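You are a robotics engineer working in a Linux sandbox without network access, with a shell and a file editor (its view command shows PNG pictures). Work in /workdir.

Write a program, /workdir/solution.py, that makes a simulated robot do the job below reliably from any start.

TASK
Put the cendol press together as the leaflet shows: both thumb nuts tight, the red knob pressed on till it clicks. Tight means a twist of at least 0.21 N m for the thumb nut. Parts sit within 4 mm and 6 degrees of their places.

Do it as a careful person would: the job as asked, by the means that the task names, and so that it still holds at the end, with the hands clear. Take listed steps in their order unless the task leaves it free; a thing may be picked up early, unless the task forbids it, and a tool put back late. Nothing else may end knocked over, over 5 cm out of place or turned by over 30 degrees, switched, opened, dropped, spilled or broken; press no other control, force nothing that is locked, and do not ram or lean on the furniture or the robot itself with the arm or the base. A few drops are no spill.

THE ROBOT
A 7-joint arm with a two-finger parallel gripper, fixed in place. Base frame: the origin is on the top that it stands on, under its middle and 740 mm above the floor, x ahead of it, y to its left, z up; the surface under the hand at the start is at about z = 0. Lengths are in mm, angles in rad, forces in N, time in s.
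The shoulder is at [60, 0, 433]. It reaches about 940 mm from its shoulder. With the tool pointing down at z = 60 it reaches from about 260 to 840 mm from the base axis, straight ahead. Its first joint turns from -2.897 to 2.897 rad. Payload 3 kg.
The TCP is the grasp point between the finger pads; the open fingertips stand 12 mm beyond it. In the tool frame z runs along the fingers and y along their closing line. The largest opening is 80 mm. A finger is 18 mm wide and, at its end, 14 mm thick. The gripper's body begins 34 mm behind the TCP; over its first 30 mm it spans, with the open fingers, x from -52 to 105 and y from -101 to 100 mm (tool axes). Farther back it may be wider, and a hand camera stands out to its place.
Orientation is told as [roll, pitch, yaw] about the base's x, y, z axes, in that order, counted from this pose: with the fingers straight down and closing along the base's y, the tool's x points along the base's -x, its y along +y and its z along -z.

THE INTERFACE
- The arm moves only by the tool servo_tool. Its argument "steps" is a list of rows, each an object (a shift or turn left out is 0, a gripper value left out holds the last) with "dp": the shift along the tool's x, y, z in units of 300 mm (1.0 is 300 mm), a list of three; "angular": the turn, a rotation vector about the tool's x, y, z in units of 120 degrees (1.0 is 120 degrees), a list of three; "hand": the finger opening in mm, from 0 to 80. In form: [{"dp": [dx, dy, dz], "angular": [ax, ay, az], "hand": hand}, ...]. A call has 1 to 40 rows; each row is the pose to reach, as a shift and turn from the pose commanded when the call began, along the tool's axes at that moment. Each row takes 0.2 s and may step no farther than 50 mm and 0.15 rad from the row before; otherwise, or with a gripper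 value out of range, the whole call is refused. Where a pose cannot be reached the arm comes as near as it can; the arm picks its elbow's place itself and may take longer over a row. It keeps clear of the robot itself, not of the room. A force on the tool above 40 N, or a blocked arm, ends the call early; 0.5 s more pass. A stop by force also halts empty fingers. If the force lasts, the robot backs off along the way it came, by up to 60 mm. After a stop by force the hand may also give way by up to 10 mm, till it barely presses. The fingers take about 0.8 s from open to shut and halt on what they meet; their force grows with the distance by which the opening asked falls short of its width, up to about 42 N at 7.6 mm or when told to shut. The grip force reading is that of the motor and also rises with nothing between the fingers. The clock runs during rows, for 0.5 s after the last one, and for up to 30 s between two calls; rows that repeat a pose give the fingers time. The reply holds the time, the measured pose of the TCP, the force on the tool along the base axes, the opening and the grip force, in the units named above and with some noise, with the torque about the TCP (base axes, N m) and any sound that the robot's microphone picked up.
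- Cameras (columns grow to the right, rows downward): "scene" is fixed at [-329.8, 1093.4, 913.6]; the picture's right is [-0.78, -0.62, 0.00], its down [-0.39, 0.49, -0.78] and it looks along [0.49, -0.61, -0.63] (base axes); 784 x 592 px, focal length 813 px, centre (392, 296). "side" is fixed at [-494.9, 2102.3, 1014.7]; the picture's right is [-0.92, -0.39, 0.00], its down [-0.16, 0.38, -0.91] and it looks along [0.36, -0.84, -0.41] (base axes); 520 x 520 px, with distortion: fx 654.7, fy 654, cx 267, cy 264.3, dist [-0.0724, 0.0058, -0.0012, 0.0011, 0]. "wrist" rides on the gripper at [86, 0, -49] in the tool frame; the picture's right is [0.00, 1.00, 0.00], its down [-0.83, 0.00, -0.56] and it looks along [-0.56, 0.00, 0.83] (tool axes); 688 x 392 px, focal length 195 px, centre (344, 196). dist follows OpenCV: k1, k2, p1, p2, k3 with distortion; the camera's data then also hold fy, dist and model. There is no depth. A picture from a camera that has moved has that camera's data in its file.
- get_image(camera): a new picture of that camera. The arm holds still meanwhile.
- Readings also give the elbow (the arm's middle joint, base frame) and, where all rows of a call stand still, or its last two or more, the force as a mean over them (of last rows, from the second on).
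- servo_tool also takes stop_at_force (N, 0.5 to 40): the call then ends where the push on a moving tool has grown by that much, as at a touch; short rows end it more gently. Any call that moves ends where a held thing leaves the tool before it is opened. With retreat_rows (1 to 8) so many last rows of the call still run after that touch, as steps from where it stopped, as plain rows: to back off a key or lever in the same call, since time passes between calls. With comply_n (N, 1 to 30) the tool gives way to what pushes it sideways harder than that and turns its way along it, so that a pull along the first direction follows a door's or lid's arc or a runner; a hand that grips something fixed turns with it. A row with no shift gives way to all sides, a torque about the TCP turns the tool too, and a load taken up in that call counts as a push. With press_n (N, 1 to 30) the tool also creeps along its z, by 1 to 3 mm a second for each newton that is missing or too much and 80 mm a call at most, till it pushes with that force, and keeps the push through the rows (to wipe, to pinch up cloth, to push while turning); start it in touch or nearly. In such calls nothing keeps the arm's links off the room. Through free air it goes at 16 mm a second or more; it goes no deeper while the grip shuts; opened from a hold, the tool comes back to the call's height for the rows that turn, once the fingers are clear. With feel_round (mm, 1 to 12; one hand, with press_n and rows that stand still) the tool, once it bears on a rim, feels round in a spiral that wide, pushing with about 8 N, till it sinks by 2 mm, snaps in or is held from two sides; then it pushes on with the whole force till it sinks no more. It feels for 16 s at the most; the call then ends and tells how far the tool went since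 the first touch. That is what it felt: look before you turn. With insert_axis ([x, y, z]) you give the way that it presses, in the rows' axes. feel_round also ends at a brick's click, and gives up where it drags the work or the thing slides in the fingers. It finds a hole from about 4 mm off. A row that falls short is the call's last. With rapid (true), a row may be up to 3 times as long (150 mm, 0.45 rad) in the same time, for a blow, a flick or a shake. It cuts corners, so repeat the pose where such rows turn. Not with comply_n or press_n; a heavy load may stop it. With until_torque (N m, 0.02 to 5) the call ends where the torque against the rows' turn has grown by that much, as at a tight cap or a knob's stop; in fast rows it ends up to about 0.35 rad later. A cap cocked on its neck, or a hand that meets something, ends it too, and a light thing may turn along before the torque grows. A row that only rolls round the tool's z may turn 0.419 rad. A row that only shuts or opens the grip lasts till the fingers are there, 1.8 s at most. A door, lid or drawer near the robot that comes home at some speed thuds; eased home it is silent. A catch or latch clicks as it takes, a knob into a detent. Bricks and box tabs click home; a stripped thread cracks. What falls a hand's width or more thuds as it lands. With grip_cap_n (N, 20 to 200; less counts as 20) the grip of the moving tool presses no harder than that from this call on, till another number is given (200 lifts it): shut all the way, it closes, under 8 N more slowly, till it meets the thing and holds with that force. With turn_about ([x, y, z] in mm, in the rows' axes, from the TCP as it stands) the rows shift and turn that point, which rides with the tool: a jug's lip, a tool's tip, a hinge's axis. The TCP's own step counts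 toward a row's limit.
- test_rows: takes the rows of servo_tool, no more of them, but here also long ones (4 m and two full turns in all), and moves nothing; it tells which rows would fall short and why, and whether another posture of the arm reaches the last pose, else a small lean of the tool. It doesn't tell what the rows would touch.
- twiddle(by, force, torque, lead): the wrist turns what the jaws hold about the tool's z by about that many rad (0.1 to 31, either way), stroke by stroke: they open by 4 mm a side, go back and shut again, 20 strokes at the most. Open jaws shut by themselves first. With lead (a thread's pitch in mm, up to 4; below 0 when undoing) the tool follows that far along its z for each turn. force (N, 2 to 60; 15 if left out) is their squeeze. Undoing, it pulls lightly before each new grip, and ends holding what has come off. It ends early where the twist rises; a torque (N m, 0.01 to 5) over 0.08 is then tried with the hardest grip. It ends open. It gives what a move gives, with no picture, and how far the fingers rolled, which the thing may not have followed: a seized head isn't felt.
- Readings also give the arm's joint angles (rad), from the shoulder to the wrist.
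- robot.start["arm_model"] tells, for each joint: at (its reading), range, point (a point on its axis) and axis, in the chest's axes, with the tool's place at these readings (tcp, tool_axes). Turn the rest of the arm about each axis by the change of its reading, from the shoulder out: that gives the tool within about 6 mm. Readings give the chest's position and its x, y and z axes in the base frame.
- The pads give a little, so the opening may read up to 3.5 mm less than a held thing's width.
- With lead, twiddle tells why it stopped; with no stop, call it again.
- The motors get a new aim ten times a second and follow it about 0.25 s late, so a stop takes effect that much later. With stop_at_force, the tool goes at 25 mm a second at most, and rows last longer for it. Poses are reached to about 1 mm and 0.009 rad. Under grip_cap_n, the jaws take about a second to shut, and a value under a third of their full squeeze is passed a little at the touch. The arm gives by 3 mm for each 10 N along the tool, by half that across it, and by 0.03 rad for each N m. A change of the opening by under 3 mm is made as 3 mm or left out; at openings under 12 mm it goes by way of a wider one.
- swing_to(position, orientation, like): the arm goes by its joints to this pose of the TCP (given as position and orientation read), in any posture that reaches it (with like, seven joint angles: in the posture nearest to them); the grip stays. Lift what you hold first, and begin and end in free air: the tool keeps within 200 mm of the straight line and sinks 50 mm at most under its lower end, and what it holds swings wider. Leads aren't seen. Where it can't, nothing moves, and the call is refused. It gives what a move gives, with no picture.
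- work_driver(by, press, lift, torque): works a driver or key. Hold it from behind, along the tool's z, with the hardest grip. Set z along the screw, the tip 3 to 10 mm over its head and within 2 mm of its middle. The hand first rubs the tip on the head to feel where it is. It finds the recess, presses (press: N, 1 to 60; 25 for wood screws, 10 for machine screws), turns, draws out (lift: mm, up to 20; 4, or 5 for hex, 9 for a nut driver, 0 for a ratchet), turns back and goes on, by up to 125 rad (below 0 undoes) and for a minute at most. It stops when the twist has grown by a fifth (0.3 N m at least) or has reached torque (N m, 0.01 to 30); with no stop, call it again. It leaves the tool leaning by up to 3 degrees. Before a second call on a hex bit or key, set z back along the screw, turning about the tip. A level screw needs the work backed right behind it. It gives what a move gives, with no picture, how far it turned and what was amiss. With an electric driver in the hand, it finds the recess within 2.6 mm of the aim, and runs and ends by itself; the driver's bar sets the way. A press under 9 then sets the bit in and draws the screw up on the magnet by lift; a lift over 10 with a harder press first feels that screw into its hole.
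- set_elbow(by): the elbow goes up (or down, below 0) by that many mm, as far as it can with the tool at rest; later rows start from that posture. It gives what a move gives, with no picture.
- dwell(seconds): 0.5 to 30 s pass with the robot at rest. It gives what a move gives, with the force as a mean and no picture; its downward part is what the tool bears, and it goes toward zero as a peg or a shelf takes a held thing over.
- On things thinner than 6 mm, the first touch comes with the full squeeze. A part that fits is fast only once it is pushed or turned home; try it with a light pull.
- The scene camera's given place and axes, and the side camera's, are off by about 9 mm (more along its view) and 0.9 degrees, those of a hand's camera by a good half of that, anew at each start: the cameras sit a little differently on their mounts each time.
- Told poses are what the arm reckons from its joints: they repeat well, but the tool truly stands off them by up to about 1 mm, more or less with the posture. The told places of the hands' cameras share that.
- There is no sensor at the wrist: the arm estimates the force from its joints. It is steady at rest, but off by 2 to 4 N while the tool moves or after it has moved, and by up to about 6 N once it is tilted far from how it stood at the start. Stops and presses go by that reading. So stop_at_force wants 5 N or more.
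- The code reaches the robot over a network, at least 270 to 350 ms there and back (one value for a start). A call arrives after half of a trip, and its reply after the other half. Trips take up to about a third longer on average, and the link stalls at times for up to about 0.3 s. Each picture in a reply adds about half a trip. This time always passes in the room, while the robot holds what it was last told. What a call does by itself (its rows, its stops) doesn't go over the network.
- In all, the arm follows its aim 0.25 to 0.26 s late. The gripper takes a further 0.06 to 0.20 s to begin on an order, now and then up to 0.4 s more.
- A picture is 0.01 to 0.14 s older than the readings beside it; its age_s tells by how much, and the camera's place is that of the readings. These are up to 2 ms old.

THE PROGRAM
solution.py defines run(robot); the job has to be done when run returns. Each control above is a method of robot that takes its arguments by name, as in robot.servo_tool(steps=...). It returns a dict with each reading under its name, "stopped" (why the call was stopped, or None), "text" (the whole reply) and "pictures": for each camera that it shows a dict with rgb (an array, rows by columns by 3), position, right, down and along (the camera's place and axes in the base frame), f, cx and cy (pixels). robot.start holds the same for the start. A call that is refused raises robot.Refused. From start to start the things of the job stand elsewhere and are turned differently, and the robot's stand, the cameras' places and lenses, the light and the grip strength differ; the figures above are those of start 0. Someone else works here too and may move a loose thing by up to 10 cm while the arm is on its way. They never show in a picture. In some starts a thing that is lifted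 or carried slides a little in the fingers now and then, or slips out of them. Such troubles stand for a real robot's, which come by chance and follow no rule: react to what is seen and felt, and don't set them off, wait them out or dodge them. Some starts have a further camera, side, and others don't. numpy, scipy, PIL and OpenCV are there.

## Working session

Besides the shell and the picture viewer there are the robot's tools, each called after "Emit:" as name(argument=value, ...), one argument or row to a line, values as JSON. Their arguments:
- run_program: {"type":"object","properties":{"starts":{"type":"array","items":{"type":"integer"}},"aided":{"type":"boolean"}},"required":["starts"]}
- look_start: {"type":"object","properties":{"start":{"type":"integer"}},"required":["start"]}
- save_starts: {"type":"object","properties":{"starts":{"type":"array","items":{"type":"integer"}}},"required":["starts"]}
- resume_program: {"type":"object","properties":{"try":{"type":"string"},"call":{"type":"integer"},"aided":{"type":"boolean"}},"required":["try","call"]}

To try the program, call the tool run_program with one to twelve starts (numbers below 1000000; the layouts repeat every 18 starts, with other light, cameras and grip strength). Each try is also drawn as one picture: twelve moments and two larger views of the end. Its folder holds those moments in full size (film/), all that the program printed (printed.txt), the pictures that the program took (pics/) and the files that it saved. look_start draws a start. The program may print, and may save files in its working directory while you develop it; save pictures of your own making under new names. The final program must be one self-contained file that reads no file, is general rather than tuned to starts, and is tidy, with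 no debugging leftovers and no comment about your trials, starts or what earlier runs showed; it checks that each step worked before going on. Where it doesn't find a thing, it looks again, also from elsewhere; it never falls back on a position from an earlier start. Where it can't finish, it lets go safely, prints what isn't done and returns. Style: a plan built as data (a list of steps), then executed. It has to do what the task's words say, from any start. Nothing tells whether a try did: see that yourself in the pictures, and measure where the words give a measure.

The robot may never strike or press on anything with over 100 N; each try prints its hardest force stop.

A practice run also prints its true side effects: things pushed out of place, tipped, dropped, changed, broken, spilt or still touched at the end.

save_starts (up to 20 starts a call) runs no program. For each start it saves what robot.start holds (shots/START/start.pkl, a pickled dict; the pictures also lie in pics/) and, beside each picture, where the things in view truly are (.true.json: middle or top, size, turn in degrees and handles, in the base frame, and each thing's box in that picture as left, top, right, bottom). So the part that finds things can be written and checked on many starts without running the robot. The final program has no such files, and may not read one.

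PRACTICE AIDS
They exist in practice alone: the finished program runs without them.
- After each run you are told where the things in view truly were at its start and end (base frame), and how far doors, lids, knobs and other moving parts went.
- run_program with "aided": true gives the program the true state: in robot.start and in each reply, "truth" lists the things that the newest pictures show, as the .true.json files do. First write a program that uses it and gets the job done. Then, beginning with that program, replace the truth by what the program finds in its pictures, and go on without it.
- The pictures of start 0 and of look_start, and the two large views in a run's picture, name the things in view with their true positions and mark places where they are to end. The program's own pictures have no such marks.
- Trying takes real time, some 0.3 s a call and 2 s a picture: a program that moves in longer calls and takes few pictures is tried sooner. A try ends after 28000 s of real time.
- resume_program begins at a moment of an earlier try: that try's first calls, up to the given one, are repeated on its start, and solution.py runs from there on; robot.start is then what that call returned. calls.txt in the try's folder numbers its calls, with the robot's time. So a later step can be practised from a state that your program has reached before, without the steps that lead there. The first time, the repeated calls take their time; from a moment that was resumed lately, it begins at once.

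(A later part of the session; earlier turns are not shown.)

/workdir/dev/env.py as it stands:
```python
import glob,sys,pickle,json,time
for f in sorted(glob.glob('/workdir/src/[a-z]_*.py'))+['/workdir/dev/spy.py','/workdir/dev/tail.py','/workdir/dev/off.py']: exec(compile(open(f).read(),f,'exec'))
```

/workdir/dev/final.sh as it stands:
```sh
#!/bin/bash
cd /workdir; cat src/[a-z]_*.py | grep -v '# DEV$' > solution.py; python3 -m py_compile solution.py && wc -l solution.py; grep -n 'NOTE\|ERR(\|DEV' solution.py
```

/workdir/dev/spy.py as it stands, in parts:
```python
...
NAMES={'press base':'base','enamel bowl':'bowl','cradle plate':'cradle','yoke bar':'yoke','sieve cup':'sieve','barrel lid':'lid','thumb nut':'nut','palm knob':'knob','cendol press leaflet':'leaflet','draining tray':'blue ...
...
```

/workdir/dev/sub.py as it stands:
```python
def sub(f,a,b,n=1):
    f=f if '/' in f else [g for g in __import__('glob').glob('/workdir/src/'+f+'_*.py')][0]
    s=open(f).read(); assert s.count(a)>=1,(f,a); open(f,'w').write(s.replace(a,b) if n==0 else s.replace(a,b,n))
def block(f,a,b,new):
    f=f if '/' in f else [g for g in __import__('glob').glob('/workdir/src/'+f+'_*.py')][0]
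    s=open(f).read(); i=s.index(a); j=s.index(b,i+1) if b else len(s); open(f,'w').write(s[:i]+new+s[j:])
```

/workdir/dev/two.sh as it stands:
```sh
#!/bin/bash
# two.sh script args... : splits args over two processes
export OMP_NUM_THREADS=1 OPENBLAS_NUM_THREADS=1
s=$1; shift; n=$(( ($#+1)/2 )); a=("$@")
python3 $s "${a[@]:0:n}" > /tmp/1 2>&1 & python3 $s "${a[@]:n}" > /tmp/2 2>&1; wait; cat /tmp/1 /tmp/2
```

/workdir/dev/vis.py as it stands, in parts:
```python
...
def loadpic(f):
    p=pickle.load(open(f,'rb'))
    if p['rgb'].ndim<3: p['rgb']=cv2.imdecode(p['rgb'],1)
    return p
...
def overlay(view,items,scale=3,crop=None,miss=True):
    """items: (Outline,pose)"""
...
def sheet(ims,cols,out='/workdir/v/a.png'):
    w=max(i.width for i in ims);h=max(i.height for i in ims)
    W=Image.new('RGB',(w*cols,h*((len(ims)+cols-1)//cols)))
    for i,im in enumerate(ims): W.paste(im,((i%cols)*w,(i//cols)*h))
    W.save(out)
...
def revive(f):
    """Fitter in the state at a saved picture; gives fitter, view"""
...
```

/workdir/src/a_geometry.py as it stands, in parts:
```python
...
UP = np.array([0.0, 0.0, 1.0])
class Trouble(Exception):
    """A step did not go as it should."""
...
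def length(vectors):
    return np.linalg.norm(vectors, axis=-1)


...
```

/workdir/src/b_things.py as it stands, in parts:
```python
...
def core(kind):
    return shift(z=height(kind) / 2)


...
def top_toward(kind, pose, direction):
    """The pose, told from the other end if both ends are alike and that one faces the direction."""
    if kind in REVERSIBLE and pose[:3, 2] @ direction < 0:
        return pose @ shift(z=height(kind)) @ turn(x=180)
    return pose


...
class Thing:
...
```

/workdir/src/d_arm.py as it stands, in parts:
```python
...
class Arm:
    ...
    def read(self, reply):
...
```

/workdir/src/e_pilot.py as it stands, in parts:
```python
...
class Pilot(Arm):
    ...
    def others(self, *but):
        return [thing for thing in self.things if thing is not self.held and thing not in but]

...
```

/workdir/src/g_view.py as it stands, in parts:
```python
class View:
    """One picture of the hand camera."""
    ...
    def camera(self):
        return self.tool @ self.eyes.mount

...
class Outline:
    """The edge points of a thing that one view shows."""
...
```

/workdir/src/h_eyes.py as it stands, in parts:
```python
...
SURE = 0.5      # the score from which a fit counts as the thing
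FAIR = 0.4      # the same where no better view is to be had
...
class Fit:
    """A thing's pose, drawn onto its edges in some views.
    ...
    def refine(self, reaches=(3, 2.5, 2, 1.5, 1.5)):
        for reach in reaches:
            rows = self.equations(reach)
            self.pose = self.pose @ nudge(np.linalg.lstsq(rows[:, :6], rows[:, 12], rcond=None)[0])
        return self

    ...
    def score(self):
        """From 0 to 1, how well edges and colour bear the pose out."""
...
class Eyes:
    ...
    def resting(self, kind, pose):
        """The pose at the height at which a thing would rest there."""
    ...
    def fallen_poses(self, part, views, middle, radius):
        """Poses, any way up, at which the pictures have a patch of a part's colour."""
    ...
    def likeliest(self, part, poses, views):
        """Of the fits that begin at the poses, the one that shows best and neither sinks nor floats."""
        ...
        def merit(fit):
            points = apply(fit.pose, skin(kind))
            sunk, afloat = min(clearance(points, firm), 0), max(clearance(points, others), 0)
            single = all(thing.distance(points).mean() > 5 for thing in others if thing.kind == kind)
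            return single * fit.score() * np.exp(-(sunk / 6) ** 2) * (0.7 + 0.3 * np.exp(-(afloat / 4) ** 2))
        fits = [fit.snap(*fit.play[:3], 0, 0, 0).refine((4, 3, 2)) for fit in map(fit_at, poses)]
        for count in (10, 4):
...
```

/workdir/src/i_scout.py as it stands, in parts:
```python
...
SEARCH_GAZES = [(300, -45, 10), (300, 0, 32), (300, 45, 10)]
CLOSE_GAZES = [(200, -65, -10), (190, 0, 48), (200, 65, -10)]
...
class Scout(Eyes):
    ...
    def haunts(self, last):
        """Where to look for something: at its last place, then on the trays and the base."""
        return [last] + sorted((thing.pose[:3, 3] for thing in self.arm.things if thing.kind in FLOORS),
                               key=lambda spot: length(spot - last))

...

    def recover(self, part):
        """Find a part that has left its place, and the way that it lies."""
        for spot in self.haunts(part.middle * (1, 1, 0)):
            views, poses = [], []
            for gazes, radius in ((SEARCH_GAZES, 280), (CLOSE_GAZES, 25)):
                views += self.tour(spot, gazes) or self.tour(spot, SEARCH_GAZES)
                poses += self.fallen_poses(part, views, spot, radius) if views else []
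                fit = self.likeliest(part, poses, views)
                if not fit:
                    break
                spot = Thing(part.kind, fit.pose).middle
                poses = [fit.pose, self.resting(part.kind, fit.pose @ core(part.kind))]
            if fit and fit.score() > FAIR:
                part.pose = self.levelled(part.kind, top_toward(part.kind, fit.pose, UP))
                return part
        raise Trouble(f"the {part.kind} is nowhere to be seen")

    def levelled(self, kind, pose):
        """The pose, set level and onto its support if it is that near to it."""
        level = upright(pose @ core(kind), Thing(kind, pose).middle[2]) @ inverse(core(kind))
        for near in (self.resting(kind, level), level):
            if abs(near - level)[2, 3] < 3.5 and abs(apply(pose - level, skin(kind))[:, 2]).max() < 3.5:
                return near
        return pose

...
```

```bash
cd /workdir && cat > /tmp/t.py <<'EOF'
exec(open('/workdir/dev/vis.py').read())
d='/workdir/runs/071_start102/'
F2,_=revive(d+'217*'); ghost=one(F2.arm.things,'barrel').pose
ims=[]
for n in ('204','208','210','213'):
    F,v=revive(d+n+'*'); b=one(F.arm.things,'barrel')
    items=[(Outline('barrel',p,v,F.arm.others(b)),p) for p in (b.pose,ghost)]
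    print(n,[len(o.points) for o,_ in items],[round(Fit('barrel',p,[v],F.arm.others(b)).refine().score(),2) for p in (b.pose,ghost)])
    ims.append(overlay(v,items,1))
sheet(ims,2)
EOF
python3 /tmp/t.py; sed -n 1,200p src/b_things.py
```

```text
204 [36, 0] [np.float64(0.21), np.float64(0.0)]
208 [113, 26] [np.float64(0.73), np.float64(0.42)]
210 [113, 0] [np.float64(0.79), np.float64(0.0)]
213 [0, 3] [np.float64(0.0), np.float64(0.0)]
# ----------------------------------------------------------------------- the things on the table
# Each thing has its origin in the middle of its foot and its length along x.

POST = 76.0
POST_TOP = 178.0


def tray_solids(x, y):
    return [Box((-x, x), (-y, y), (-20, 4))] + [
        solid for s in (-1, 1) for solid in (Box((s * (x - 4), s * x), (-y, y), (0, 14)),
                                             Box((-x, x), (s * (y - 4), s * y), (0, 14)))]


SOLIDS = {
    "base": [Box((-100, 100), (-60, 60), (0, 18))] + [
        Tube(radius, (18, top), x=x) for x in (-POST, POST)
        for radius, top in ((10, 70), (4, POST_TOP))],
    "post": [Tube(4, (70, POST_TOP))],
    "bowl": [Tube(34, (0, 4)), Tube(40, (4, 14), 31), Tube(47, (14, 27), 38),
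             Tube(52, (27, 41), 46)],
    "cradle": [Box((-92, -20), (-29, 29), (0, 8)), Box((20, 92), (-29, 29), (0, 8)),
               Box((-20, 20), (-29, -20), (0, 8)), Box((-20, 20), (20, 29), (0, 8))],
    "spacer": [Tube(10, (0, 74))],
    "sieve": [Tube(21.5, (0, 7)), Tube(29, (7, 11)), Tube(29, (7, 21), 25)],
    "barrel": [Tube(24, (0, 60), 21)],
    "plunger": [Tube(20.5, (0, 14)), Tube(4, (14, 138)), Tube(2.5, (138, 148))],
    "lid": [Tube(20, (0, 6), 4.3), Tube(26.8, (6, 16), 4.3)],
    "yoke": [Box((-92, 92), (-14, 14), (0, 12))],
    "nut": [Tube(8, (0, 6)), Tube(14.8, (4.8, 16))],
    "knob": [Tube(10.5, (0, 13)), Tube(19.8, (13.5, 25.5)), Tube(14, (25, 31))],
    "ribbed tray": tray_solids(120, 130) + [
        solid for s in (-1, 1) for solid in (Box((s * 51, s * 59), (-115, 15), (0, 19)),
                                             Tube(4, (0, 17), x=s * 75, y=75))],
    "blue tray": tray_solids(130, 130),
    "leaflet": [Box((-212, 212), (0, 60), (-30, 299), shift(y=-97) @ turn(x=-27))],
    "fence": [Box((-1200, 1200), (0, 400), (0, 1200))],
    "unseen": [Box((-1000, 1000), (-1000, 1000), (0, 270))],
    "stand": [Box((-260, 147), (-131, 217), (69, 101)), Tube(125, (0, 70)),
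              Box((-100, 75), (-98, 98), (100, 240)), Tube(100, (100, 245), x=60),
              Tube(72, (245, 490), x=60)],
}
# The ends of thin rods, which could pass between the points of a skin.
TIPS = {"base": [(x, 0, POST_TOP - 2 - down) for x in (-POST, POST) for down in range(0, 60, 8)],
        "plunger": [(0, 0, 145 - down) for down in range(0, 60, 8)]}
REVERSIBLE = ("spacer", "barrel", "cradle", "yoke")
UNREAL = ("fence", "unseen")    # space that the arm keeps out of, though nothing shows there


@lru_cache(maxsize=None)
def skin(kind):
    step = 40 if kind in ("stand", "leaflet") + UNREAL else 7
    return np.vstack([solid.skin(step) for solid in SOLIDS[kind]])


@lru_cache(maxsize=None)
def bounds(kind):
    return skin(kind).min(0), skin(kind).max(0)


def height(kind):
    return bounds(kind)[1][2]


def core(kind):
    return shift(z=height(kind) / 2)


def laid(kind, rotation):
    """The pose of a part so turned, with its middle over the origin and its lowest point at height 0."""
    pose = rotation @ inverse(core(kind))
    return shift(z=-apply(pose, skin(kind))[:, 2].min()) @ pose


def top_toward(kind, pose, direction):
    """The pose, told from the other end if both ends are alike and that one faces the direction."""
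    if kind in REVERSIBLE and pose[:3, 2] @ direction < 0:
        return pose @ shift(z=height(kind)) @ turn(x=180)
    return pose


@dataclass(eq=False)
class Thing:
    kind: str
    pose: np.ndarray
    seat: np.ndarray = None     # its pose on the base, once it is built in

    @property
    def middle(self):
        return (self.pose @ core(self.kind))[:3, 3]

    def distance(self, points, within=30.0):
        """How far each point is from the thing, up to `within`."""
        local = apply(inverse(self.pose), points)
        low, high = bounds(self.kind)
        near = ((local > low - within - 2) & (local < high + within + 2)).all(-1)
        distance = np.full(near.shape, float(within))
        if near.any():
            distance[near] = np.minimum(within, np.min(
                [solid.distance(local[near]) for solid in SOLIDS[self.kind]], 0))
        return distance


def clearance(points, things, radii=0.0, within=30.0):
    """The least gap that points, or spheres round them, leave to the table and the things."""
    gaps = [thing.distance(points, within + np.max(radii)) for thing in things]
    return (np.min(gaps + [points[:, 2]], 0) - radii).min()
```

View /workdir/v/a.png

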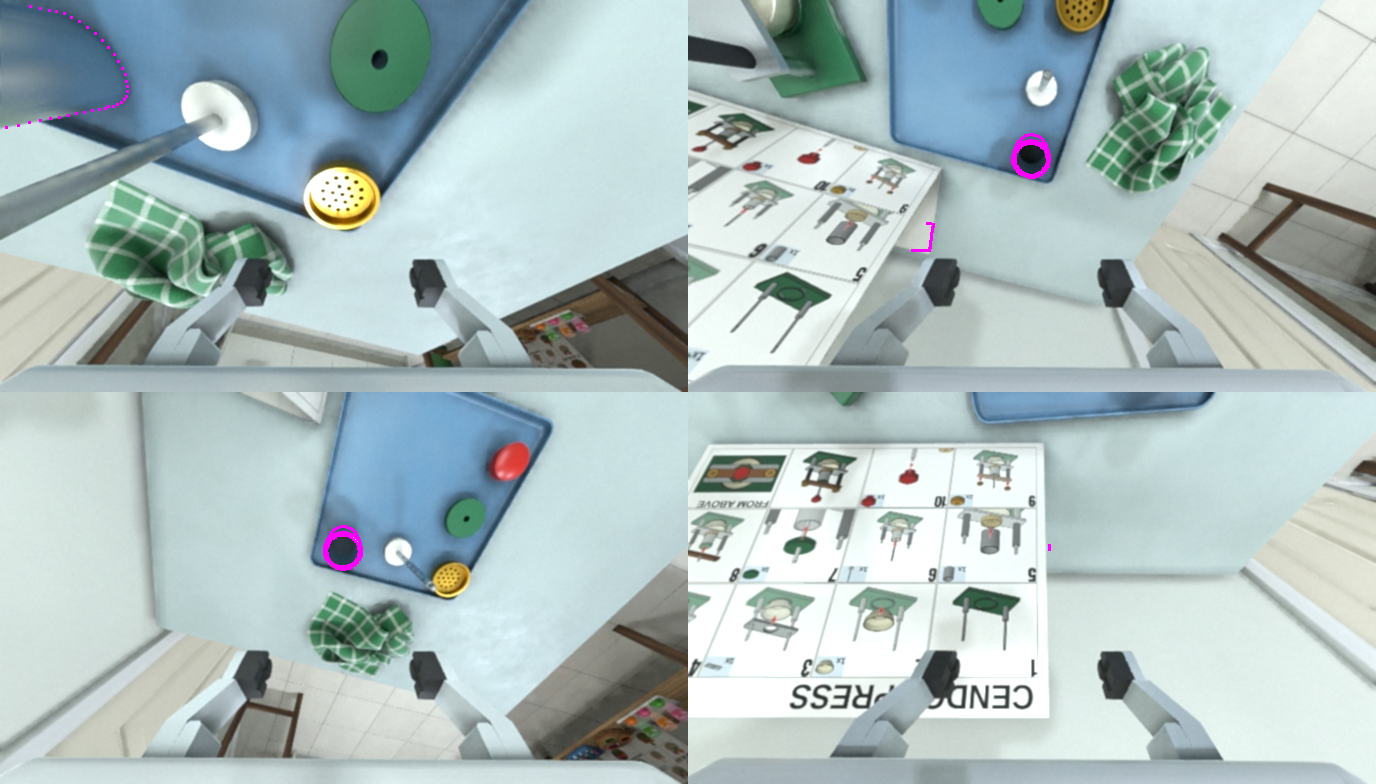

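```bash
cd /workdir && python3 - <<'EOF'
exec(open('dev/sub.py').read())
block('i','''    def recover(self, part):''','''    def levelled(''','''    def recover(self, part):
        """Find a part that may have left its place, and the way that it lies."""
        kind = part.kind
        for spot in self.haunts(part.middle * (1, 1, 0)):
            views = self.tour(spot, SEARCH_GAZES)
            fit = Fit(kind, part.pose, views, self.arm.others(part)).refine()
            if fit.score() < SURE:
                fit = views and self.likeliest(part, self.fallen_poses(part, views, spot, 280), views)
            if fit:
                spot = Thing(kind, fit.pose).middle
                views += self.tour(spot, CLOSE_GAZES) or self.tour(spot, SEARCH_GAZES)
                fit = self.likeliest(part, [fit.pose, self.resting(kind, fit.pose @ core(kind)),
                                            *self.fallen_poses(part, views, spot, 25)], views)
            if fit and fit.score() > FAIR and len(fit.outlines) > 1:
                part.pose = self.levelled(kind, top_toward(kind, fit.pose, UP))
                return part
        raise Trouble(f"the {kind} is nowhere to be seen")

''')
sub('h','''            return single * fit.score() * np.exp(-(sunk / 6) ** 2) * (0.7 + 0.3 * np.exp(-(afloat / 4) ** 2))
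''','''            return (single * fit.score() * (1 if len(fit.outlines) > 1 else 0.7)
                    * np.exp(-(sunk / 6) ** 2) * (0.7 + 0.3 * np.exp(-(afloat / 4) ** 2)))
''')
EOF
cat > dev/rectest.py <<'EOF'
exec(open('/workdir/dev/vis.py').read())
import re
class Out(Exception): pass
for d in sys.argv[1:]:
    groups=[]; cur=[]; eps=[]
    for l in open(d+'/log.txt'):
        m=re.match(r'(\d+) picture (\S+)',l)
        if m and m[2].endswith('_tour') and not m[2].startswith('survey'): cur.append(f'{d}/{int(m[1]):03d}_{m[2]}.pkl')
        elif m:
            if groups: eps.append(groups)
            groups=[]; cur=[]
        elif l.startswith('## likeliest') and cur: groups.append((l.split()[2],cur,l)); cur=[]
    for g in eps:
        if len(g)<2 or g[-1][0]!=g[-2][0]: continue
        g=g[-2:]; kind=g[0][0]
        F,_=revive(g[0][1][0]); s=F.scout
        pics=[[loadpic(f) for f in x[1]] for x in g]; it=iter(pics)
        def tour(p,gz):
            try: return [View(p,s) for p in next(it)]
            except StopIteration: raise Out
        s.tour=tour
        cam=View(pics[0][0],s).camera(); old=np.array(eval(g[1][2].split(None,3)[3])[0][2]) if '[]' not in g[1][2] else None
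        T=[t for p in sum(pics,[]) for t in p['truth'] if NAMES.get(t['name'],t['name'])==kind]
        c=[t for t in F.arm.things if t.kind==kind and t.seat is None]
        part=max(c,key=lambda t:min([length(t.middle-u['centre']) for u in T]+[999]))
        err=lambda m:round(min([length(m-u['centre']) for u in T]+[999]))
        moved=err(part.middle)
        try: s.recover(part); res=err(part.middle)
        except (Out,Trouble): res='none'
        print(d[-7:],kind,moved,'old',old is not None and err(old),'new',res,end=' | ',flush=True)
EOF
time dev/two.sh dev/rectest.py runs/059* runs/060* runs/066* runs/071*
```

```text
start54 yoke 1 old 0 new 0 | start55 yoke 2 old 1 new 1 | start55 nut 118 old 0 new 0 | start55 nut 8 old 1 new 1 | start57 yoke 3 old 1 new 1 | start58 yoke 1 old 1 new 1 | start59 lid 284 old 1 new 1 | start59 lid 1 old 1 new 1 | start59 yoke 0 old 0 new 0 | start61 yoke 23 old 1 new 1 | start61 yoke 0 old 1 new 1 | start62 yoke 0 old 0 new 0 | start63 yoke 1 old 1 new 1 | start64 plunger 45 old 1 new 1 | start64 yoke 1 old 1 new 1 | start65 yoke 0 old 0 new 0 | start66 barrel 1 old 1 new 1 | start66 yoke 2 old 1 new 1 | start67 barrel 0 old 1 new 0 | start67 yoke 0 old 0 new 0 | start68 yoke 2 old 1 new 1 | start69 lid 53 old 1 new 1 | start70 barrel 1 old 1 new 0 | start70 yoke 1 old 0 new 0 | start71 yoke 21 old 2 new 1 | start71 yoke 1 old 0 new 0 | start82 bowl 4 old 1 new 1 | start82 yoke 0 old 0 new 0 | start83 yoke 1 old 0 new 0 | start84 barrel 0 old 2 new 0 | start84 yoke 1 old 1 new 1 | start85 cradle 5 old 0 new 0 | start85 barrel 0 old 0 new 0 | start85 lid 294 old 1 new 1 | start85 yoke 1 old 0 new 0 | start85 nut 56 old 0 new 0 | start86 yoke 3 old 0 new 0 | start86 nut 19 old 0 new 0 | start88 bowl 62 old 1 new 1 | start88 spacer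 1 old 1 new 1 | start88 sieve 55 old 1 new 1 | start88 barrel 1 old 1 new 1 | start88 yoke 1 old 1 new 1 | start88 yoke 18 old 1 new 1 | start88 nut 141 old 1 new 1 | start88 nut 3 old 2 new 2 | start88 nut 6 old 1 new 0 | start89 yoke 21 old 1 new 1 | start89 yoke 1 old 0 new 0 | tart102 barrel 0 old 257 new 0 | tart102 barrel 258 old 0 new 1 | tart102 yoke 0 old 0 new 0 | tart102 nut 15 old 1 new 1 | art1048 yoke 1 old 1 new 0 | 
real	7m7.085s
user	10m25.680s
sys	1m2.672s
```

```bash
cd /workdir && dev/final.sh; awk 'length>110' solution.py; python3 -m pyflakes solution.py 2>/dev/null; grep -n "open(\|pickle\|truth" solution.py; cp solution.py dev/safe_072.py
```

```text
2081 solution.py
```

Emit:
run_program(
  starts=[109,110,111,112,113,114,115,116,117,118],
)

```text
start 109: the program ran to its end; ended at 1711 s after 907 calls; force stops 0; side effects: none; picture: runs/072_start109/film.png
truly, at the start (base frame, mm): press base middle [319.0, 336.0, 89.0], turned -168.0 degrees; enamel bowl middle [361.0, 526.0, 24.0], turned -88.0 degrees; spacer middle [230.0, 199.0, 37.0], turned -31.0 degrees; spacer middle [368.0, -19.0, 41.0], turned -91.0 degrees; cradle plate middle [272.0, 58.0, 23.0], turned -91.0 degrees; yoke bar middle [199.0, 59.0, 25.0], turned -91.0 degrees; sieve cup middle [220.0, 662.0, 15.0], turned -88.0 degrees; barrel middle [380.0, 669.0, 34.0], turned -88.0 degrees; plunger middle [300.0, 665.0, 78.0], turned -88.0 degrees; barrel lid middle [223.0, 580.0, 12.0], turned -88.0 degrees; thumb nut middle [349.0, 156.0, 12.0], turned -20.0 degrees; thumb nut middle [369.0, 28.0, 12.0], turned -91.0 degrees; palm knob middle [267.0, 489.0, 20.0], turned -112.0 degrees; draining tray middle [298.0, 583.0, 7.0], turned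 -88.0 degrees; green napkin middle [288.0, 840.0, 15.0], its own corners [[259.0, 819.0, 1.0], [234.0, 850.0, 30.0], [226.0, 901.0, 3.0], [384.0, 766.0, 1.0]], 29% lying open; cendol press leaflet middle [563.0, 405.0, 133.0], turned -92.0 degrees
truly, at the end (base frame, mm): press base middle [319.0, 336.0, 89.0], turned -168.0 degrees; enamel bowl middle [318.0, 336.0, 38.0], turned -156.0 degrees; spacer middle [246.0, 319.0, 115.0], turned 22.0 degrees; spacer middle [394.0, 351.0, 115.0], turned -46.0 degrees; cradle plate middle [319.0, 335.0, 74.0], turned 12.0 degrees; yoke bar middle [319.0, 335.0, 158.0], turned -168.0 degrees; sieve cup middle [319.0, 335.0, 82.0], turned -105.0 degrees; barrel middle [319.0, 335.0, 112.0], turned -96.0 degrees; plunger middle [319.0, 335.0, 156.0], turned -74.0 degrees; barrel lid middle [319.0, 335.0, 144.0], turned -65.0 degrees; thumb nut middle [245.0, 319.0, 172.0], turned 56.0 degrees; thumb nut middle [394.0, 352.0, 172.0], turned -122.0 degrees; palm knob middle [319.0, 335.0, 238.0], turned -120.0 degrees; cendol press leaflet middle [563.0, 405.0, 133.0], turned -92.0 degrees; draining tray middle [298.0, 583.0, 7.0], turned -88.0 degrees
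The bowl is in place.
The cradle is in place.
The spacer is in place.
The spacer is in place.
The sieve is in place.
The barrel is in place.
The plunger is in place.
The lid is in place.
The yoke is in place.
The nut withstands 0.50 N m.
The nut is in place.
Attempt 1 at the nut: the fingers do not hold the nut.
The nut withstands 0.52 N m.
The nut is in place.
The knob has clicked.
The knob is in place.
The press is assembled.

start 110: the program ran to its end; ended at 1625 s after 924 calls; force stops 0; side effects: none; picture: runs/072_start110/film.png
truly, at the start (base frame, mm): press base middle [329.0, -115.0, 89.0], turned -76.0 degrees; enamel bowl middle [528.0, 9.0, 24.0], turned -39.0 degrees; spacer middle [246.0, -271.0, 41.0], turned -137.0 degrees; spacer middle [137.0, -374.0, 41.0], turned -137.0 degrees; cradle plate middle [125.0, -252.0, 23.0], turned -137.0 degrees; yoke bar middle [75.0, -199.0, 25.0], turned -137.0 degrees; sieve cup middle [524.0, 215.0, 15.0], turned -138.0 degrees; barrel middle [631.0, 97.0, 34.0], turned -138.0 degrees; plunger middle [577.0, 156.0, 78.0], turned -138.0 degrees; barrel lid middle [463.0, 160.0, 12.0], turned -138.0 degrees; thumb nut middle [212.0, -303.0, 12.0], turned -137.0 degrees; thumb nut middle [172.0, -342.0, 12.0], turned -137.0 degrees; palm knob middle [402.0, 104.0, 20.0], turned -138.0 degrees; cendol press leaflet middle [462.0, -313.0, 133.0], turned -133.0 degrees; ribbed tray middle [140.0, -268.0, 10.0], turned -137.0 degrees; draining tray middle [513.0, 104.0, 7.0], turned -138.0 degrees
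truly, at the end (base frame, mm): press base middle [329.0, -115.0, 89.0], turned -76.0 degrees; enamel bowl middle [330.0, -116.0, 38.0], turned -12.0 degrees; spacer middle [347.0, -188.0, 115.0], turned -123.0 degrees; spacer middle [310.0, -41.0, 115.0], turned -63.0 degrees; cradle plate middle [329.0, -114.0, 74.0], turned -76.0 degrees; yoke bar middle [329.0, -115.0, 158.0], turned 105.0 degrees; sieve cup middle [328.0, -115.0, 82.0], turned 180.0 degrees; barrel middle [329.0, -115.0, 112.0], turned -163.0 degrees; plunger middle [329.0, -115.0, 156.0], turned 178.0 degrees; barrel lid middle [329.0, -115.0, 144.0], turned -140.0 degrees; thumb nut middle [348.0, -188.0, 172.0], turned -105.0 degrees; thumb nut middle [311.0, -41.0, 172.0], turned -118.0 degrees; palm knob middle [329.0, -115.0, 238.0], turned -133.0 degrees; cendol press leaflet middle [462.0, -313.0, 133.0], turned -133.0 degrees; ribbed tray middle [140.0, -268.0, 10.0], turned -137.0 degrees
The bowl is in place.
The cradle is in place.
The spacer is in place.
The spacer is in place.
The sieve is in place.
The barrel is in place.
The plunger is in place.
The lid is in place.
Attempt 1 at the yoke: the part slipped out of the fingers.
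The yoke is in place.
The nut withstands 0.43 N m.
The nut is in place.
The nut withstands 0.43 N m.
The nut is in place.
The knob has clicked.
The knob is in place.
The press is assembled.

start 111: the program ran to its end; ended at 1807 s after 973 calls; force stops 0; side effects: none; picture: runs/072_start111/film.png
truly, at the start (base frame, mm): press base middle [309.0, 169.0, 89.0], turned -112.0 degrees; enamel bowl middle [355.0, 382.0, 24.0], turned -91.0 degrees; spacer middle [321.0, -4.0, 41.0], turned 33.0 degrees; spacer middle [339.0, -178.0, 41.0], turned 45.0 degrees; cradle plate middle [263.0, -90.0, 23.0], turned -90.0 degrees; yoke bar middle [190.0, -90.0, 25.0], turned -90.0 degrees; sieve cup middle [223.0, 527.0, 15.0], turned -91.0 degrees; barrel middle [383.0, 524.0, 34.0], turned -91.0 degrees; plunger middle [315.0, 491.0, 78.0], turned -80.0 degrees; barrel lid middle [221.0, 445.0, 12.0], turned -91.0 degrees; thumb nut middle [360.0, -62.0, 12.0], turned -90.0 degrees; thumb nut middle [360.0, -118.0, 12.0], turned -90.0 degrees; palm knob middle [210.0, 363.0, 20.0], turned 92.0 degrees; cendol press leaflet middle [553.0, 150.0, 133.0], turned -87.0 degrees; draining tray middle [296.0, 444.0, 7.0], turned -91.0 degrees
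truly, at the end (base frame, mm): press base middle [308.0, 169.0, 89.0], turned -112.0 degrees; enamel bowl middle [309.0, 169.0, 38.0], turned -116.0 degrees; spacer middle [280.0, 99.0, 115.0], turned 97.0 degrees; spacer middle [337.0, 240.0, 115.0], turned 75.0 degrees; cradle plate middle [309.0, 170.0, 74.0], turned 68.0 degrees; yoke bar middle [309.0, 170.0, 158.0], turned -112.0 degrees; sieve cup middle [309.0, 170.0, 82.0], turned -177.0 degrees; barrel middle [309.0, 170.0, 112.0], turned -122.0 degrees; plunger middle [309.0, 170.0, 156.0], turned -166.0 degrees; barrel lid middle [309.0, 170.0, 144.0], turned -178.0 degrees; thumb nut middle [280.0, 99.0, 172.0], turned -100.0 degrees; thumb nut middle [337.0, 240.0, 172.0], turned -140.0 degrees; palm knob middle [309.0, 170.0, 238.0], turned 90.0 degrees; cendol press leaflet middle [553.0, 150.0, 133.0], turned -87.0 degrees
The bowl is in place.
The cradle is in place.
The spacer is in place.
The spacer is in place.
The sieve is in place.
The barrel is in place.
Attempt 1 at the plunger: the part slipped out of the fingers.
The plunger is in place.
Attempt 1 at the lid: the part slipped out of the fingers.
The lid is in place.
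The yoke is in place.
The nut withstands 0.52 N m.
The nut is in place.
The nut withstands 0.49 N m.
The nut is in place.
The knob has clicked.
The knob is in place.
The press is assembled.

start 112: the program ran to its end; ended at 1824 s after 975 calls; force stops 0; side effects: none; picture: runs/072_start112/film.png
truly, at the start (base frame, mm): press base middle [263.0, 277.0, 89.0], turned -95.0 degrees; enamel bowl middle [345.0, 475.0, 24.0], turned -90.0 degrees; spacer middle [332.0, 94.0, 41.0], turned -13.0 degrees; spacer middle [336.0, -73.0, 41.0], turned -71.0 degrees; cradle plate middle [258.0, 20.0, 23.0], turned -93.0 degrees; yoke bar middle [185.0, 23.0, 25.0], turned -93.0 degrees; sieve cup middle [210.0, 617.0, 15.0], turned -90.0 degrees; barrel middle [370.0, 617.0, 34.0], turned -90.0 degrees; plunger middle [290.0, 617.0, 78.0], turned -90.0 degrees; barrel lid middle [210.0, 535.0, 12.0], turned -90.0 degrees; thumb nut middle [356.0, 43.0, 12.0], turned -93.0 degrees; thumb nut middle [331.0, -11.0, 12.0], turned 137.0 degrees; palm knob middle [231.0, 466.0, 20.0], turned 115.0 degrees; draining tray middle [285.0, 535.0, 7.0], turned -90.0 degrees
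truly, at the end (base frame, mm): press base middle [263.0, 277.0, 89.0], turned -95.0 degrees; enamel bowl middle [263.0, 277.0, 38.0], turned -126.0 degrees; spacer middle [256.0, 201.0, 115.0], turned -20.0 degrees; spacer middle [271.0, 353.0, 115.0], turned 8.0 degrees; cradle plate middle [263.0, 277.0, 74.0], turned -95.0 degrees; yoke bar middle [263.0, 277.0, 158.0], turned -96.0 degrees; sieve cup middle [263.0, 276.0, 82.0], turned -74.0 degrees; barrel middle [263.0, 277.0, 112.0], turned -15.0 degrees; plunger middle [263.0, 277.0, 156.0], turned -152.0 degrees; barrel lid middle [264.0, 277.0, 144.0], turned -161.0 degrees; thumb nut middle [256.0, 201.0, 172.0], turned 99.0 degrees; thumb nut middle [270.0, 353.0, 172.0], turned -62.0 degrees; palm knob middle [263.0, 277.0, 238.0], turned 79.0 degrees; cendol press leaflet middle [547.0, 273.0, 133.0], turned -88.0 degrees
The bowl is in place.
The cradle is in place.
The spacer is in place.
The spacer is in place.
The sieve is in place.
The barrel is in place.
Attempt 1 at the plunger: the plunger has slid too far in the fingers.
The plunger is in place.
The lid is in place.
The yoke is in place.
The nut withstands 0.38 N m.
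The nut is in place.
Attempt 1 at the nut: the nut has slid too far in the fingers.
The nut withstands 0.43 N m.
The nut is in place.
The knob has clicked.
The knob is in place.
The press is assembled.

start 113: the program ran to its end; ended at 1744 s after 947 calls; force stops 0; side effects: none; picture: runs/072_start113/film.png
truly, at the start (base frame, mm): press base middle [260.0, 256.0, 89.0], turned -87.0 degrees; enamel bowl middle [344.0, 497.0, 24.0], turned -115.0 degrees; spacer middle [360.0, 107.0, 41.0], turned -67.0 degrees; spacer middle [360.0, -65.0, 41.0], turned -90.0 degrees; cradle plate middle [263.0, 10.0, 23.0], turned -90.0 degrees; yoke bar middle [190.0, 10.0, 25.0], turned -90.0 degrees; sieve cup middle [240.0, 620.0, 15.0], turned -95.0 degrees; barrel middle [399.0, 606.0, 34.0], turned -95.0 degrees; plunger middle [319.0, 613.0, 78.0], turned -95.0 degrees; barrel lid middle [225.0, 525.0, 12.0], turned 26.0 degrees; thumb nut middle [360.0, 38.0, 12.0], turned -90.0 degrees; thumb nut middle [341.0, -15.0, 12.0], turned 36.0 degrees; palm knob middle [221.0, 429.0, 20.0], turned -137.0 degrees; cendol press leaflet middle [567.0, 320.0, 133.0], turned -90.0 degrees; draining tray middle [307.0, 531.0, 7.0], turned -95.0 degrees; ribbed tray middle [285.0, 10.0, 10.0], turned -90.0 degrees
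truly, at the end (base frame, mm): press base middle [260.0, 256.0, 89.0], turned -87.0 degrees; enamel bowl middle [261.0, 255.0, 38.0], turned -41.0 degrees; spacer middle [265.0, 180.0, 115.0], turned -43.0 degrees; spacer middle [255.0, 332.0, 115.0], turned -38.0 degrees; cradle plate middle [259.0, 256.0, 74.0], turned 93.0 degrees; yoke bar middle [260.0, 257.0, 158.0], turned 93.0 degrees; sieve cup middle [259.0, 256.0, 82.0], turned -82.0 degrees; barrel middle [260.0, 256.0, 112.0], turned -22.0 degrees; plunger middle [260.0, 256.0, 156.0], turned 130.0 degrees; barrel lid middle [260.0, 256.0, 144.0], turned -44.0 degrees; thumb nut middle [265.0, 180.0, 172.0], turned -85.0 degrees; thumb nut middle [256.0, 332.0, 172.0], turned 131.0 degrees; palm knob middle [260.0, 256.0, 238.0], turned -164.0 degrees; cendol press leaflet middle [567.0, 320.0, 133.0], turned -90.0 degrees; ribbed tray middle [285.0, 10.0, 10.0], turned -90.0 degrees
The bowl is in place.
The cradle is in place.
The spacer is in place.
The spacer is in place.
The sieve is in place.
The barrel is in place.
The plunger is in place.
Attempt 1 at the lid: the fingers do not hold the lid.
The lid is in place.
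The yoke is in place.
The nut withstands 0.52 N m.
The nut is in place.
The nut withstands 0.57 N m.
The nut is in place.
The knob has clicked.
The knob is in place.
The press is assembled.

start 114: the program ran to its end; ended at 1502 s after 834 calls; force stops 0; side effects: none; picture: runs/072_start114/film.png
truly, at the start (base frame, mm): press base middle [337.0, -97.0, 89.0], turned -7.0 degrees; enamel bowl middle [554.0, 32.0, 24.0], turned 55.0 degrees; spacer middle [226.0, -239.0, 41.0], turned 147.0 degrees; spacer middle [114.0, -369.0, 41.0], turned 103.0 degrees; cradle plate middle [122.0, -250.0, 23.0], turned -135.0 degrees; yoke bar middle [71.0, -198.0, 25.0], turned -135.0 degrees; sieve cup middle [514.0, 217.0, 15.0], turned -135.0 degrees; barrel middle [627.0, 104.0, 34.0], turned -135.0 degrees; plunger middle [571.0, 160.0, 78.0], turned -135.0 degrees; barrel lid middle [456.0, 159.0, 12.0], turned -135.0 degrees; thumb nut middle [211.0, -298.0, 12.0], turned -135.0 degrees; thumb nut middle [148.0, -332.0, 12.0], turned -141.0 degrees; palm knob middle [398.0, 101.0, 20.0], turned -135.0 degrees; draining tray middle [509.0, 106.0, 7.0], turned -135.0 degrees; green napkin middle [692.0, 285.0, 15.0], its own corners [[657.0, 290.0, 1.0], [660.0, 330.0, 30.0], [691.0, 371.0, 3.0], [707.0, 164.0, 1.0]], 29% lying open
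truly, at the end (base frame, mm): press base middle [337.0, -97.0, 89.0], turned -7.0 degrees; enamel bowl middle [336.0, -98.0, 38.0], turned 10.0 degrees; spacer middle [413.0, -107.0, 115.0], turned -140.0 degrees; spacer middle [261.0, -88.0, 115.0], turned 157.0 degrees; cradle plate middle [337.0, -97.0, 74.0], turned -7.0 degrees; yoke bar middle [337.0, -97.0, 158.0], turned -7.0 degrees; sieve cup middle [338.0, -98.0, 82.0], turned 178.0 degrees; barrel middle [338.0, -98.0, 112.0], turned -162.0 degrees; plunger middle [338.0, -98.0, 156.0], turned -162.0 degrees; barrel lid middle [338.0, -98.0, 144.0], turned 138.0 degrees; thumb nut middle [412.0, -106.0, 172.0], turned -136.0 degrees; thumb nut middle [261.0, -88.0, 172.0], turned 129.0 degrees; palm knob middle [338.0, -98.0, 238.0], turned -162.0 degrees; cendol press leaflet middle [513.0, -263.0, 133.0], turned -136.0 degrees
The bowl is in place.
The cradle is in place.
The spacer is in place.
The spacer is in place.
The sieve is in place.
The barrel is in place.
The plunger is in place.
The lid is in place.
The yoke is in place.
The nut withstands 0.36 N m.
The nut is in place.
The nut withstands 0.40 N m.
The nut is in place.
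The knob has clicked.
The knob is in place.
The press is assembled.

start 115: the program ran to its end; ended at 1703 s after 867 calls; force stops 0; side effects: none; picture: runs/072_start115/film.png
truly, at the start (base frame, mm): press base middle [437.0, -8.0, 89.0], turned -52.0 degrees; enamel bowl middle [555.0, 100.0, 24.0], turned -95.0 degrees; spacer middle [234.0, -216.0, 41.0], turned 158.0 degrees; spacer middle [271.0, -73.0, 37.0], turned 112.0 degrees; cradle plate middle [193.0, -179.0, 23.0], turned -135.0 degrees; yoke bar middle [141.0, -127.0, 25.0], turned -135.0 degrees; sieve cup middle [601.0, 286.0, 15.0], turned -141.0 degrees; barrel middle [700.0, 161.0, 34.0], turned -141.0 degrees; plunger middle [636.0, 208.0, 78.0], turned 4.0 degrees; barrel lid middle [536.0, 235.0, 12.0], turned -141.0 degrees; thumb nut middle [281.0, -228.0, 12.0], turned -135.0 degrees; thumb nut middle [242.0, -267.0, 12.0], turned -135.0 degrees; palm knob middle [438.0, 178.0, 20.0], turned 70.0 degrees; draining tray middle [583.0, 176.0, 7.0], turned -141.0 degrees; cendol press leaflet middle [530.0, -251.0, 133.0], turned -136.0 degrees
truly, at the end (base frame, mm): press base middle [437.0, -8.0, 89.0], turned -52.0 degrees; enamel bowl middle [437.0, -7.0, 38.0], turned -148.0 degrees; spacer middle [390.0, 51.0, 115.0], turned -154.0 degrees; spacer middle [484.0, -68.0, 115.0], turned 150.0 degrees; cradle plate middle [436.0, -8.0, 74.0], turned 128.0 degrees; yoke bar middle [437.0, -9.0, 158.0], turned -52.0 degrees; sieve cup middle [437.0, -8.0, 82.0], turned -123.0 degrees; barrel middle [437.0, -8.0, 112.0], turned -123.0 degrees; plunger middle [437.0, -8.0, 156.0], turned -57.0 degrees; barrel lid middle [437.0, -8.0, 144.0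], turned 173.0 degrees; thumb nut middle [484.0, -68.0, 172.0], turned -175.0 degrees; thumb nut middle [390.0, 51.0, 172.0], turned -146.0 degrees; palm knob middle [437.0, -8.0, 238.0], turned 38.0 degrees; cendol press leaflet middle [530.0, -251.0, 133.0], turned -136.0 degrees; draining tray middle [583.0, 176.0, 7.0], turned -141.0 degrees
The bowl is in place.
The cradle is in place.
The spacer is in place.
The spacer is in place.
The sieve is in place.
The barrel is in place.
The plunger is in place.
The lid is in place.
The yoke is in place.
The nut withstands 0.47 N m.
The nut is in place.
The nut withstands 0.49 N m.
The nut is in place.
The knob has clicked.
The knob is in place.
The press is assembled.

start 116: the program ran to its end; ended at 1697 s after 900 calls; force stops 0; side effects: none; picture: runs/072_start116/film.png
truly, at the start (base frame, mm): press base middle [289.0, 264.0, 89.0], turned -88.0 degrees; enamel bowl middle [356.0, 492.0, 24.0], turned -88.0 degrees; spacer middle [328.0, 111.0, 41.0], turned -34.0 degrees; spacer middle [362.0, -58.0, 41.0], turned -87.0 degrees; cradle plate middle [261.0, 11.0, 23.0], turned -87.0 degrees; yoke bar middle [188.0, 7.0, 25.0], turned -87.0 degrees; sieve cup middle [217.0, 630.0, 15.0], turned -88.0 degrees; barrel middle [377.0, 635.0, 34.0], turned -88.0 degrees; plunger middle [297.0, 632.0, 78.0], turned -88.0 degrees; barrel lid middle [241.0, 547.0, 12.0], turned -82.0 degrees; thumb nut middle [356.0, 44.0, 12.0], turned -87.0 degrees; thumb nut middle [359.0, -12.0, 12.0], turned -87.0 degrees; palm knob middle [258.0, 457.0, 20.0], turned -160.0 degrees; draining tray middle [295.0, 550.0, 7.0], turned -88.0 degrees
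truly, at the end (base frame, mm): press base middle [289.0, 264.0, 89.0], turned -87.0 degrees; enamel bowl middle [289.0, 263.0, 38.0], turned -148.0 degrees; spacer middle [293.0, 188.0, 115.0], turned 3.0 degrees; spacer middle [286.0, 340.0, 115.0], turned -74.0 degrees; cradle plate middle [288.0, 264.0, 74.0], turned -87.0 degrees; yoke bar middle [289.0, 264.0, 158.0], turned -87.0 degrees; sieve cup middle [289.0, 264.0, 82.0], turned -166.0 degrees; barrel middle [289.0, 264.0, 112.0], turned -176.0 degrees; plunger middle [289.0, 264.0, 156.0], turned -47.0 degrees; barrel lid middle [289.0, 263.0, 144.0], turned 135.0 degrees; thumb nut middle [293.0, 189.0, 172.0], turned 50.0 degrees; thumb nut middle [286.0, 340.0, 172.0], turned 31.0 degrees; palm knob middle [289.0, 264.0, 238.0], turned 160.0 degrees; cendol press leaflet middle [545.0, 252.0, 133.0], turned -90.0 degrees; ribbed tray middle [283.0, 12.0, 10.0], turned -87.0 degrees
The bowl is in place.
The cradle is in place.
The spacer is in place.
The spacer is in place.
The sieve is in place.
The barrel is in place.
The plunger is in place.
Attempt 1 at the lid: the lid has slid too far in the fingers.
The lid is in place.
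The yoke is in place.
The nut withstands 0.40 N m.
The nut is in place.
The nut withstands 0.39 N m.
The nut is in place.
The knob has clicked.
The knob is in place.
The press is assembled.

start 117: the program ran to its end; ended at 1600 s after 847 calls; force stops 0; side effects: none; picture: runs/072_start117/film.png
truly, at the start (base frame, mm): press base middle [317.0, 180.0, 89.0], turned 178.0 degrees; enamel bowl middle [362.0, 344.0, 24.0], turned 64.0 degrees; spacer middle [325.0, 33.0, 41.0], turned -28.0 degrees; spacer middle [322.0, -135.0, 41.0], turned -134.0 degrees; cradle plate middle [259.0, -63.0, 23.0], turned -88.0 degrees; yoke bar middle [186.0, -66.0, 25.0], turned -88.0 degrees; sieve cup middle [237.0, 519.0, 15.0], turned -94.0 degrees; barrel middle [397.0, 508.0, 34.0], turned -94.0 degrees; plunger middle [317.0, 513.0, 78.0], turned -94.0 degrees; barrel lid middle [240.0, 424.0, 12.0], turned 158.0 degrees; thumb nut middle [355.0, -32.0, 12.0], turned -88.0 degrees; thumb nut middle [357.0, -88.0, 12.0], turned -88.0 degrees; palm knob middle [227.0, 355.0, 20.0], turned -94.0 degrees; draining tray middle [307.0, 432.0, 7.0], turned -94.0 degrees; cendol press leaflet middle [559.0, 101.0, 133.0], turned -90.0 degrees
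truly, at the end (base frame, mm): press base middle [317.0, 180.0, 89.0], turned 178.0 degrees; enamel bowl middle [316.0, 180.0, 38.0], turned 4.0 degrees; spacer middle [241.0, 182.0, 115.0], turned 10.0 degrees; spacer middle [392.0, 176.0, 115.0], turned -76.0 degrees; cradle plate middle [316.0, 180.0, 74.0], turned -2.0 degrees; yoke bar middle [317.0, 179.0, 158.0], turned 177.0 degrees; sieve cup middle [316.0, 180.0, 82.0], turned -76.0 degrees; barrel middle [317.0, 180.0, 112.0], turned -75.0 degrees; plunger middle [316.0, 179.0, 156.0], turned 104.0 degrees; barrel lid middle [317.0, 179.0, 144.0], turned 127.0 degrees; thumb nut middle [241.0, 183.0, 172.0], turned -115.0 degrees; thumb nut middle [393.0, 177.0, 172.0], turned -127.0 degrees; palm knob middle [316.0, 179.0, 238.0], turned -106.0 degrees; cendol press leaflet middle [559.0, 101.0, 133.0], turned -90.0 degrees; ribbed tray middle [281.0, -63.0, 10.0], turned -88.0 degrees
The bowl is in place.
The cradle is in place.
The spacer is in place.
The spacer is in place.
The sieve is in place.
The barrel is in place.
The plunger is in place.
The lid is in place.
The yoke is in place.
The nut withstands 0.42 N m.
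The nut is in place.
The nut withstands 0.46 N m.
The nut is in place.
The knob has clicked.
The knob is in place.
The press is assembled.

start 118: the program ran to its end; ended at 1635 s after 887 calls; force stops 0; side effects: none; picture: runs/072_start118/film.png
truly, at the start (base frame, mm): press base middle [278.0, 385.0, 89.0], turned 9.0 degrees; enamel bowl middle [333.0, 596.0, 24.0], turned 40.0 degrees; spacer middle [321.0, 242.0, 37.0], turned 179.0 degrees; spacer middle [324.0, 180.0, 41.0], turned -135.0 degrees; cradle plate middle [263.0, 110.0, 23.0], turned -90.0 degrees; yoke bar middle [190.0, 110.0, 25.0], turned -90.0 degrees; sieve cup middle [195.0, 695.0, 15.0], turned -64.0 degrees; barrel middle [370.0, 717.0, 34.0], turned -90.0 degrees; plunger middle [301.0, 731.0, 78.0], turned 83.0 degrees; barrel lid middle [200.0, 615.0, 12.0], turned 87.0 degrees; thumb nut middle [335.0, 129.0, 12.0], turned -7.0 degrees; thumb nut middle [329.0, 33.0, 12.0], turned -90.0 degrees; palm knob middle [210.0, 553.0, 20.0], turned -90.0 degrees
truly, at the end (base frame, mm): press base middle [278.0, 385.0, 89.0], turned 9.0 degrees; enamel bowl middle [277.0, 385.0, 38.0], turned -48.0 degrees; spacer middle [203.0, 373.0, 115.0], turned -169.0 degrees; spacer middle [353.0, 396.0, 115.0], turned -106.0 degrees; cradle plate middle [277.0, 384.0, 74.0], turned 9.0 degrees; yoke bar middle [278.0, 384.0, 158.0], turned 9.0 degrees; sieve cup middle [277.0, 384.0, 82.0], turned -15.0 degrees; barrel middle [277.0, 384.0, 112.0], turned -31.0 degrees; plunger middle [277.0, 384.0, 156.0], turned -20.0 degrees; barrel lid middle [277.0, 385.0, 144.0], turned 26.0 degrees; thumb nut middle [203.0, 373.0, 172.0], turned -44.0 degrees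; thumb nut middle [353.0, 396.0, 172.0], turned -66.0 degrees; palm knob middle [277.0, 384.0, 238.0], turned -81.0 degrees; cendol press leaflet middle [557.0, 432.0, 133.0], turned -89.0 degrees
The bowl is in place.
The cradle is in place.
The spacer is in place.
The spacer is in place.
The sieve is in place.
The barrel is in place.
The plunger is in place.
The lid is in place.
The yoke is in place.
The nut withstands 0.45 N m.
The nut is in place.
The nut withstands 0.47 N m.
The nut is in place.
The knob has clicked.
The knob is in place.
The press is assembled.
```

```bash
cd /workdir && ls runs/072_start109/film runs/072_start109 && python3 - <<'EOF'
import glob,json,numpy as np
from PIL import Image,ImageDraw
B={109:(319,336),110:(329,-115),111:(308,169),112:(263,277),113:(260,256),114:(337,-97),115:(437,-8),116:(289,264),117:(317,180),118:(278,385)}
print(Image.open('runs/072_start109/film.png').size,[Image.open(f).size for f in sorted(glob.glob('runs/072_start109/film/*.png'))][-3:])
EOF
cmp solution.py dev/safe_072.py && echo same; grep -n "#" solution.py | grep -i "start [0-9]\|trial\|earlier\|debug\|todo\|run " ; grep -n "print(" solution.py
```

```text
runs/072_start109:
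calls.txt
film
film.png
pics
printed.txt
solution.py

runs/072_start109/film:
00_0s.png
01_61s.png
02_104s.png
03_173s.png
04_290s.png
05_406s.png
06_625s.png
07_814s.png
08_1009s.png
09_1247s.png
10_1459s.png
11_1711s.png
(1280, 1000) [(640, 400), (640, 400), (640, 400)]
same
1523:GENTLE, HARD = 25, 36   # N with which the fingers run a nut down, and pull it up
1867:        print(f"The nut withstands {np.mean(proofs):.2f} N m.")
1893:        print("The knob has clicked.")
2028:                print(f"Attempt {attempt + 1} at the {step.kind}: {trouble}.")
2041:            print(f"The hand may not be clear: {trouble}.")
2077:            print(f"The {undone.pop(0).kind} is in place.")
2078:        print("The press is assembled.")
2080:        print(f"Stopping: {trouble}. Not fitted: {', '.join(step.kind for step in undone)}.")
```

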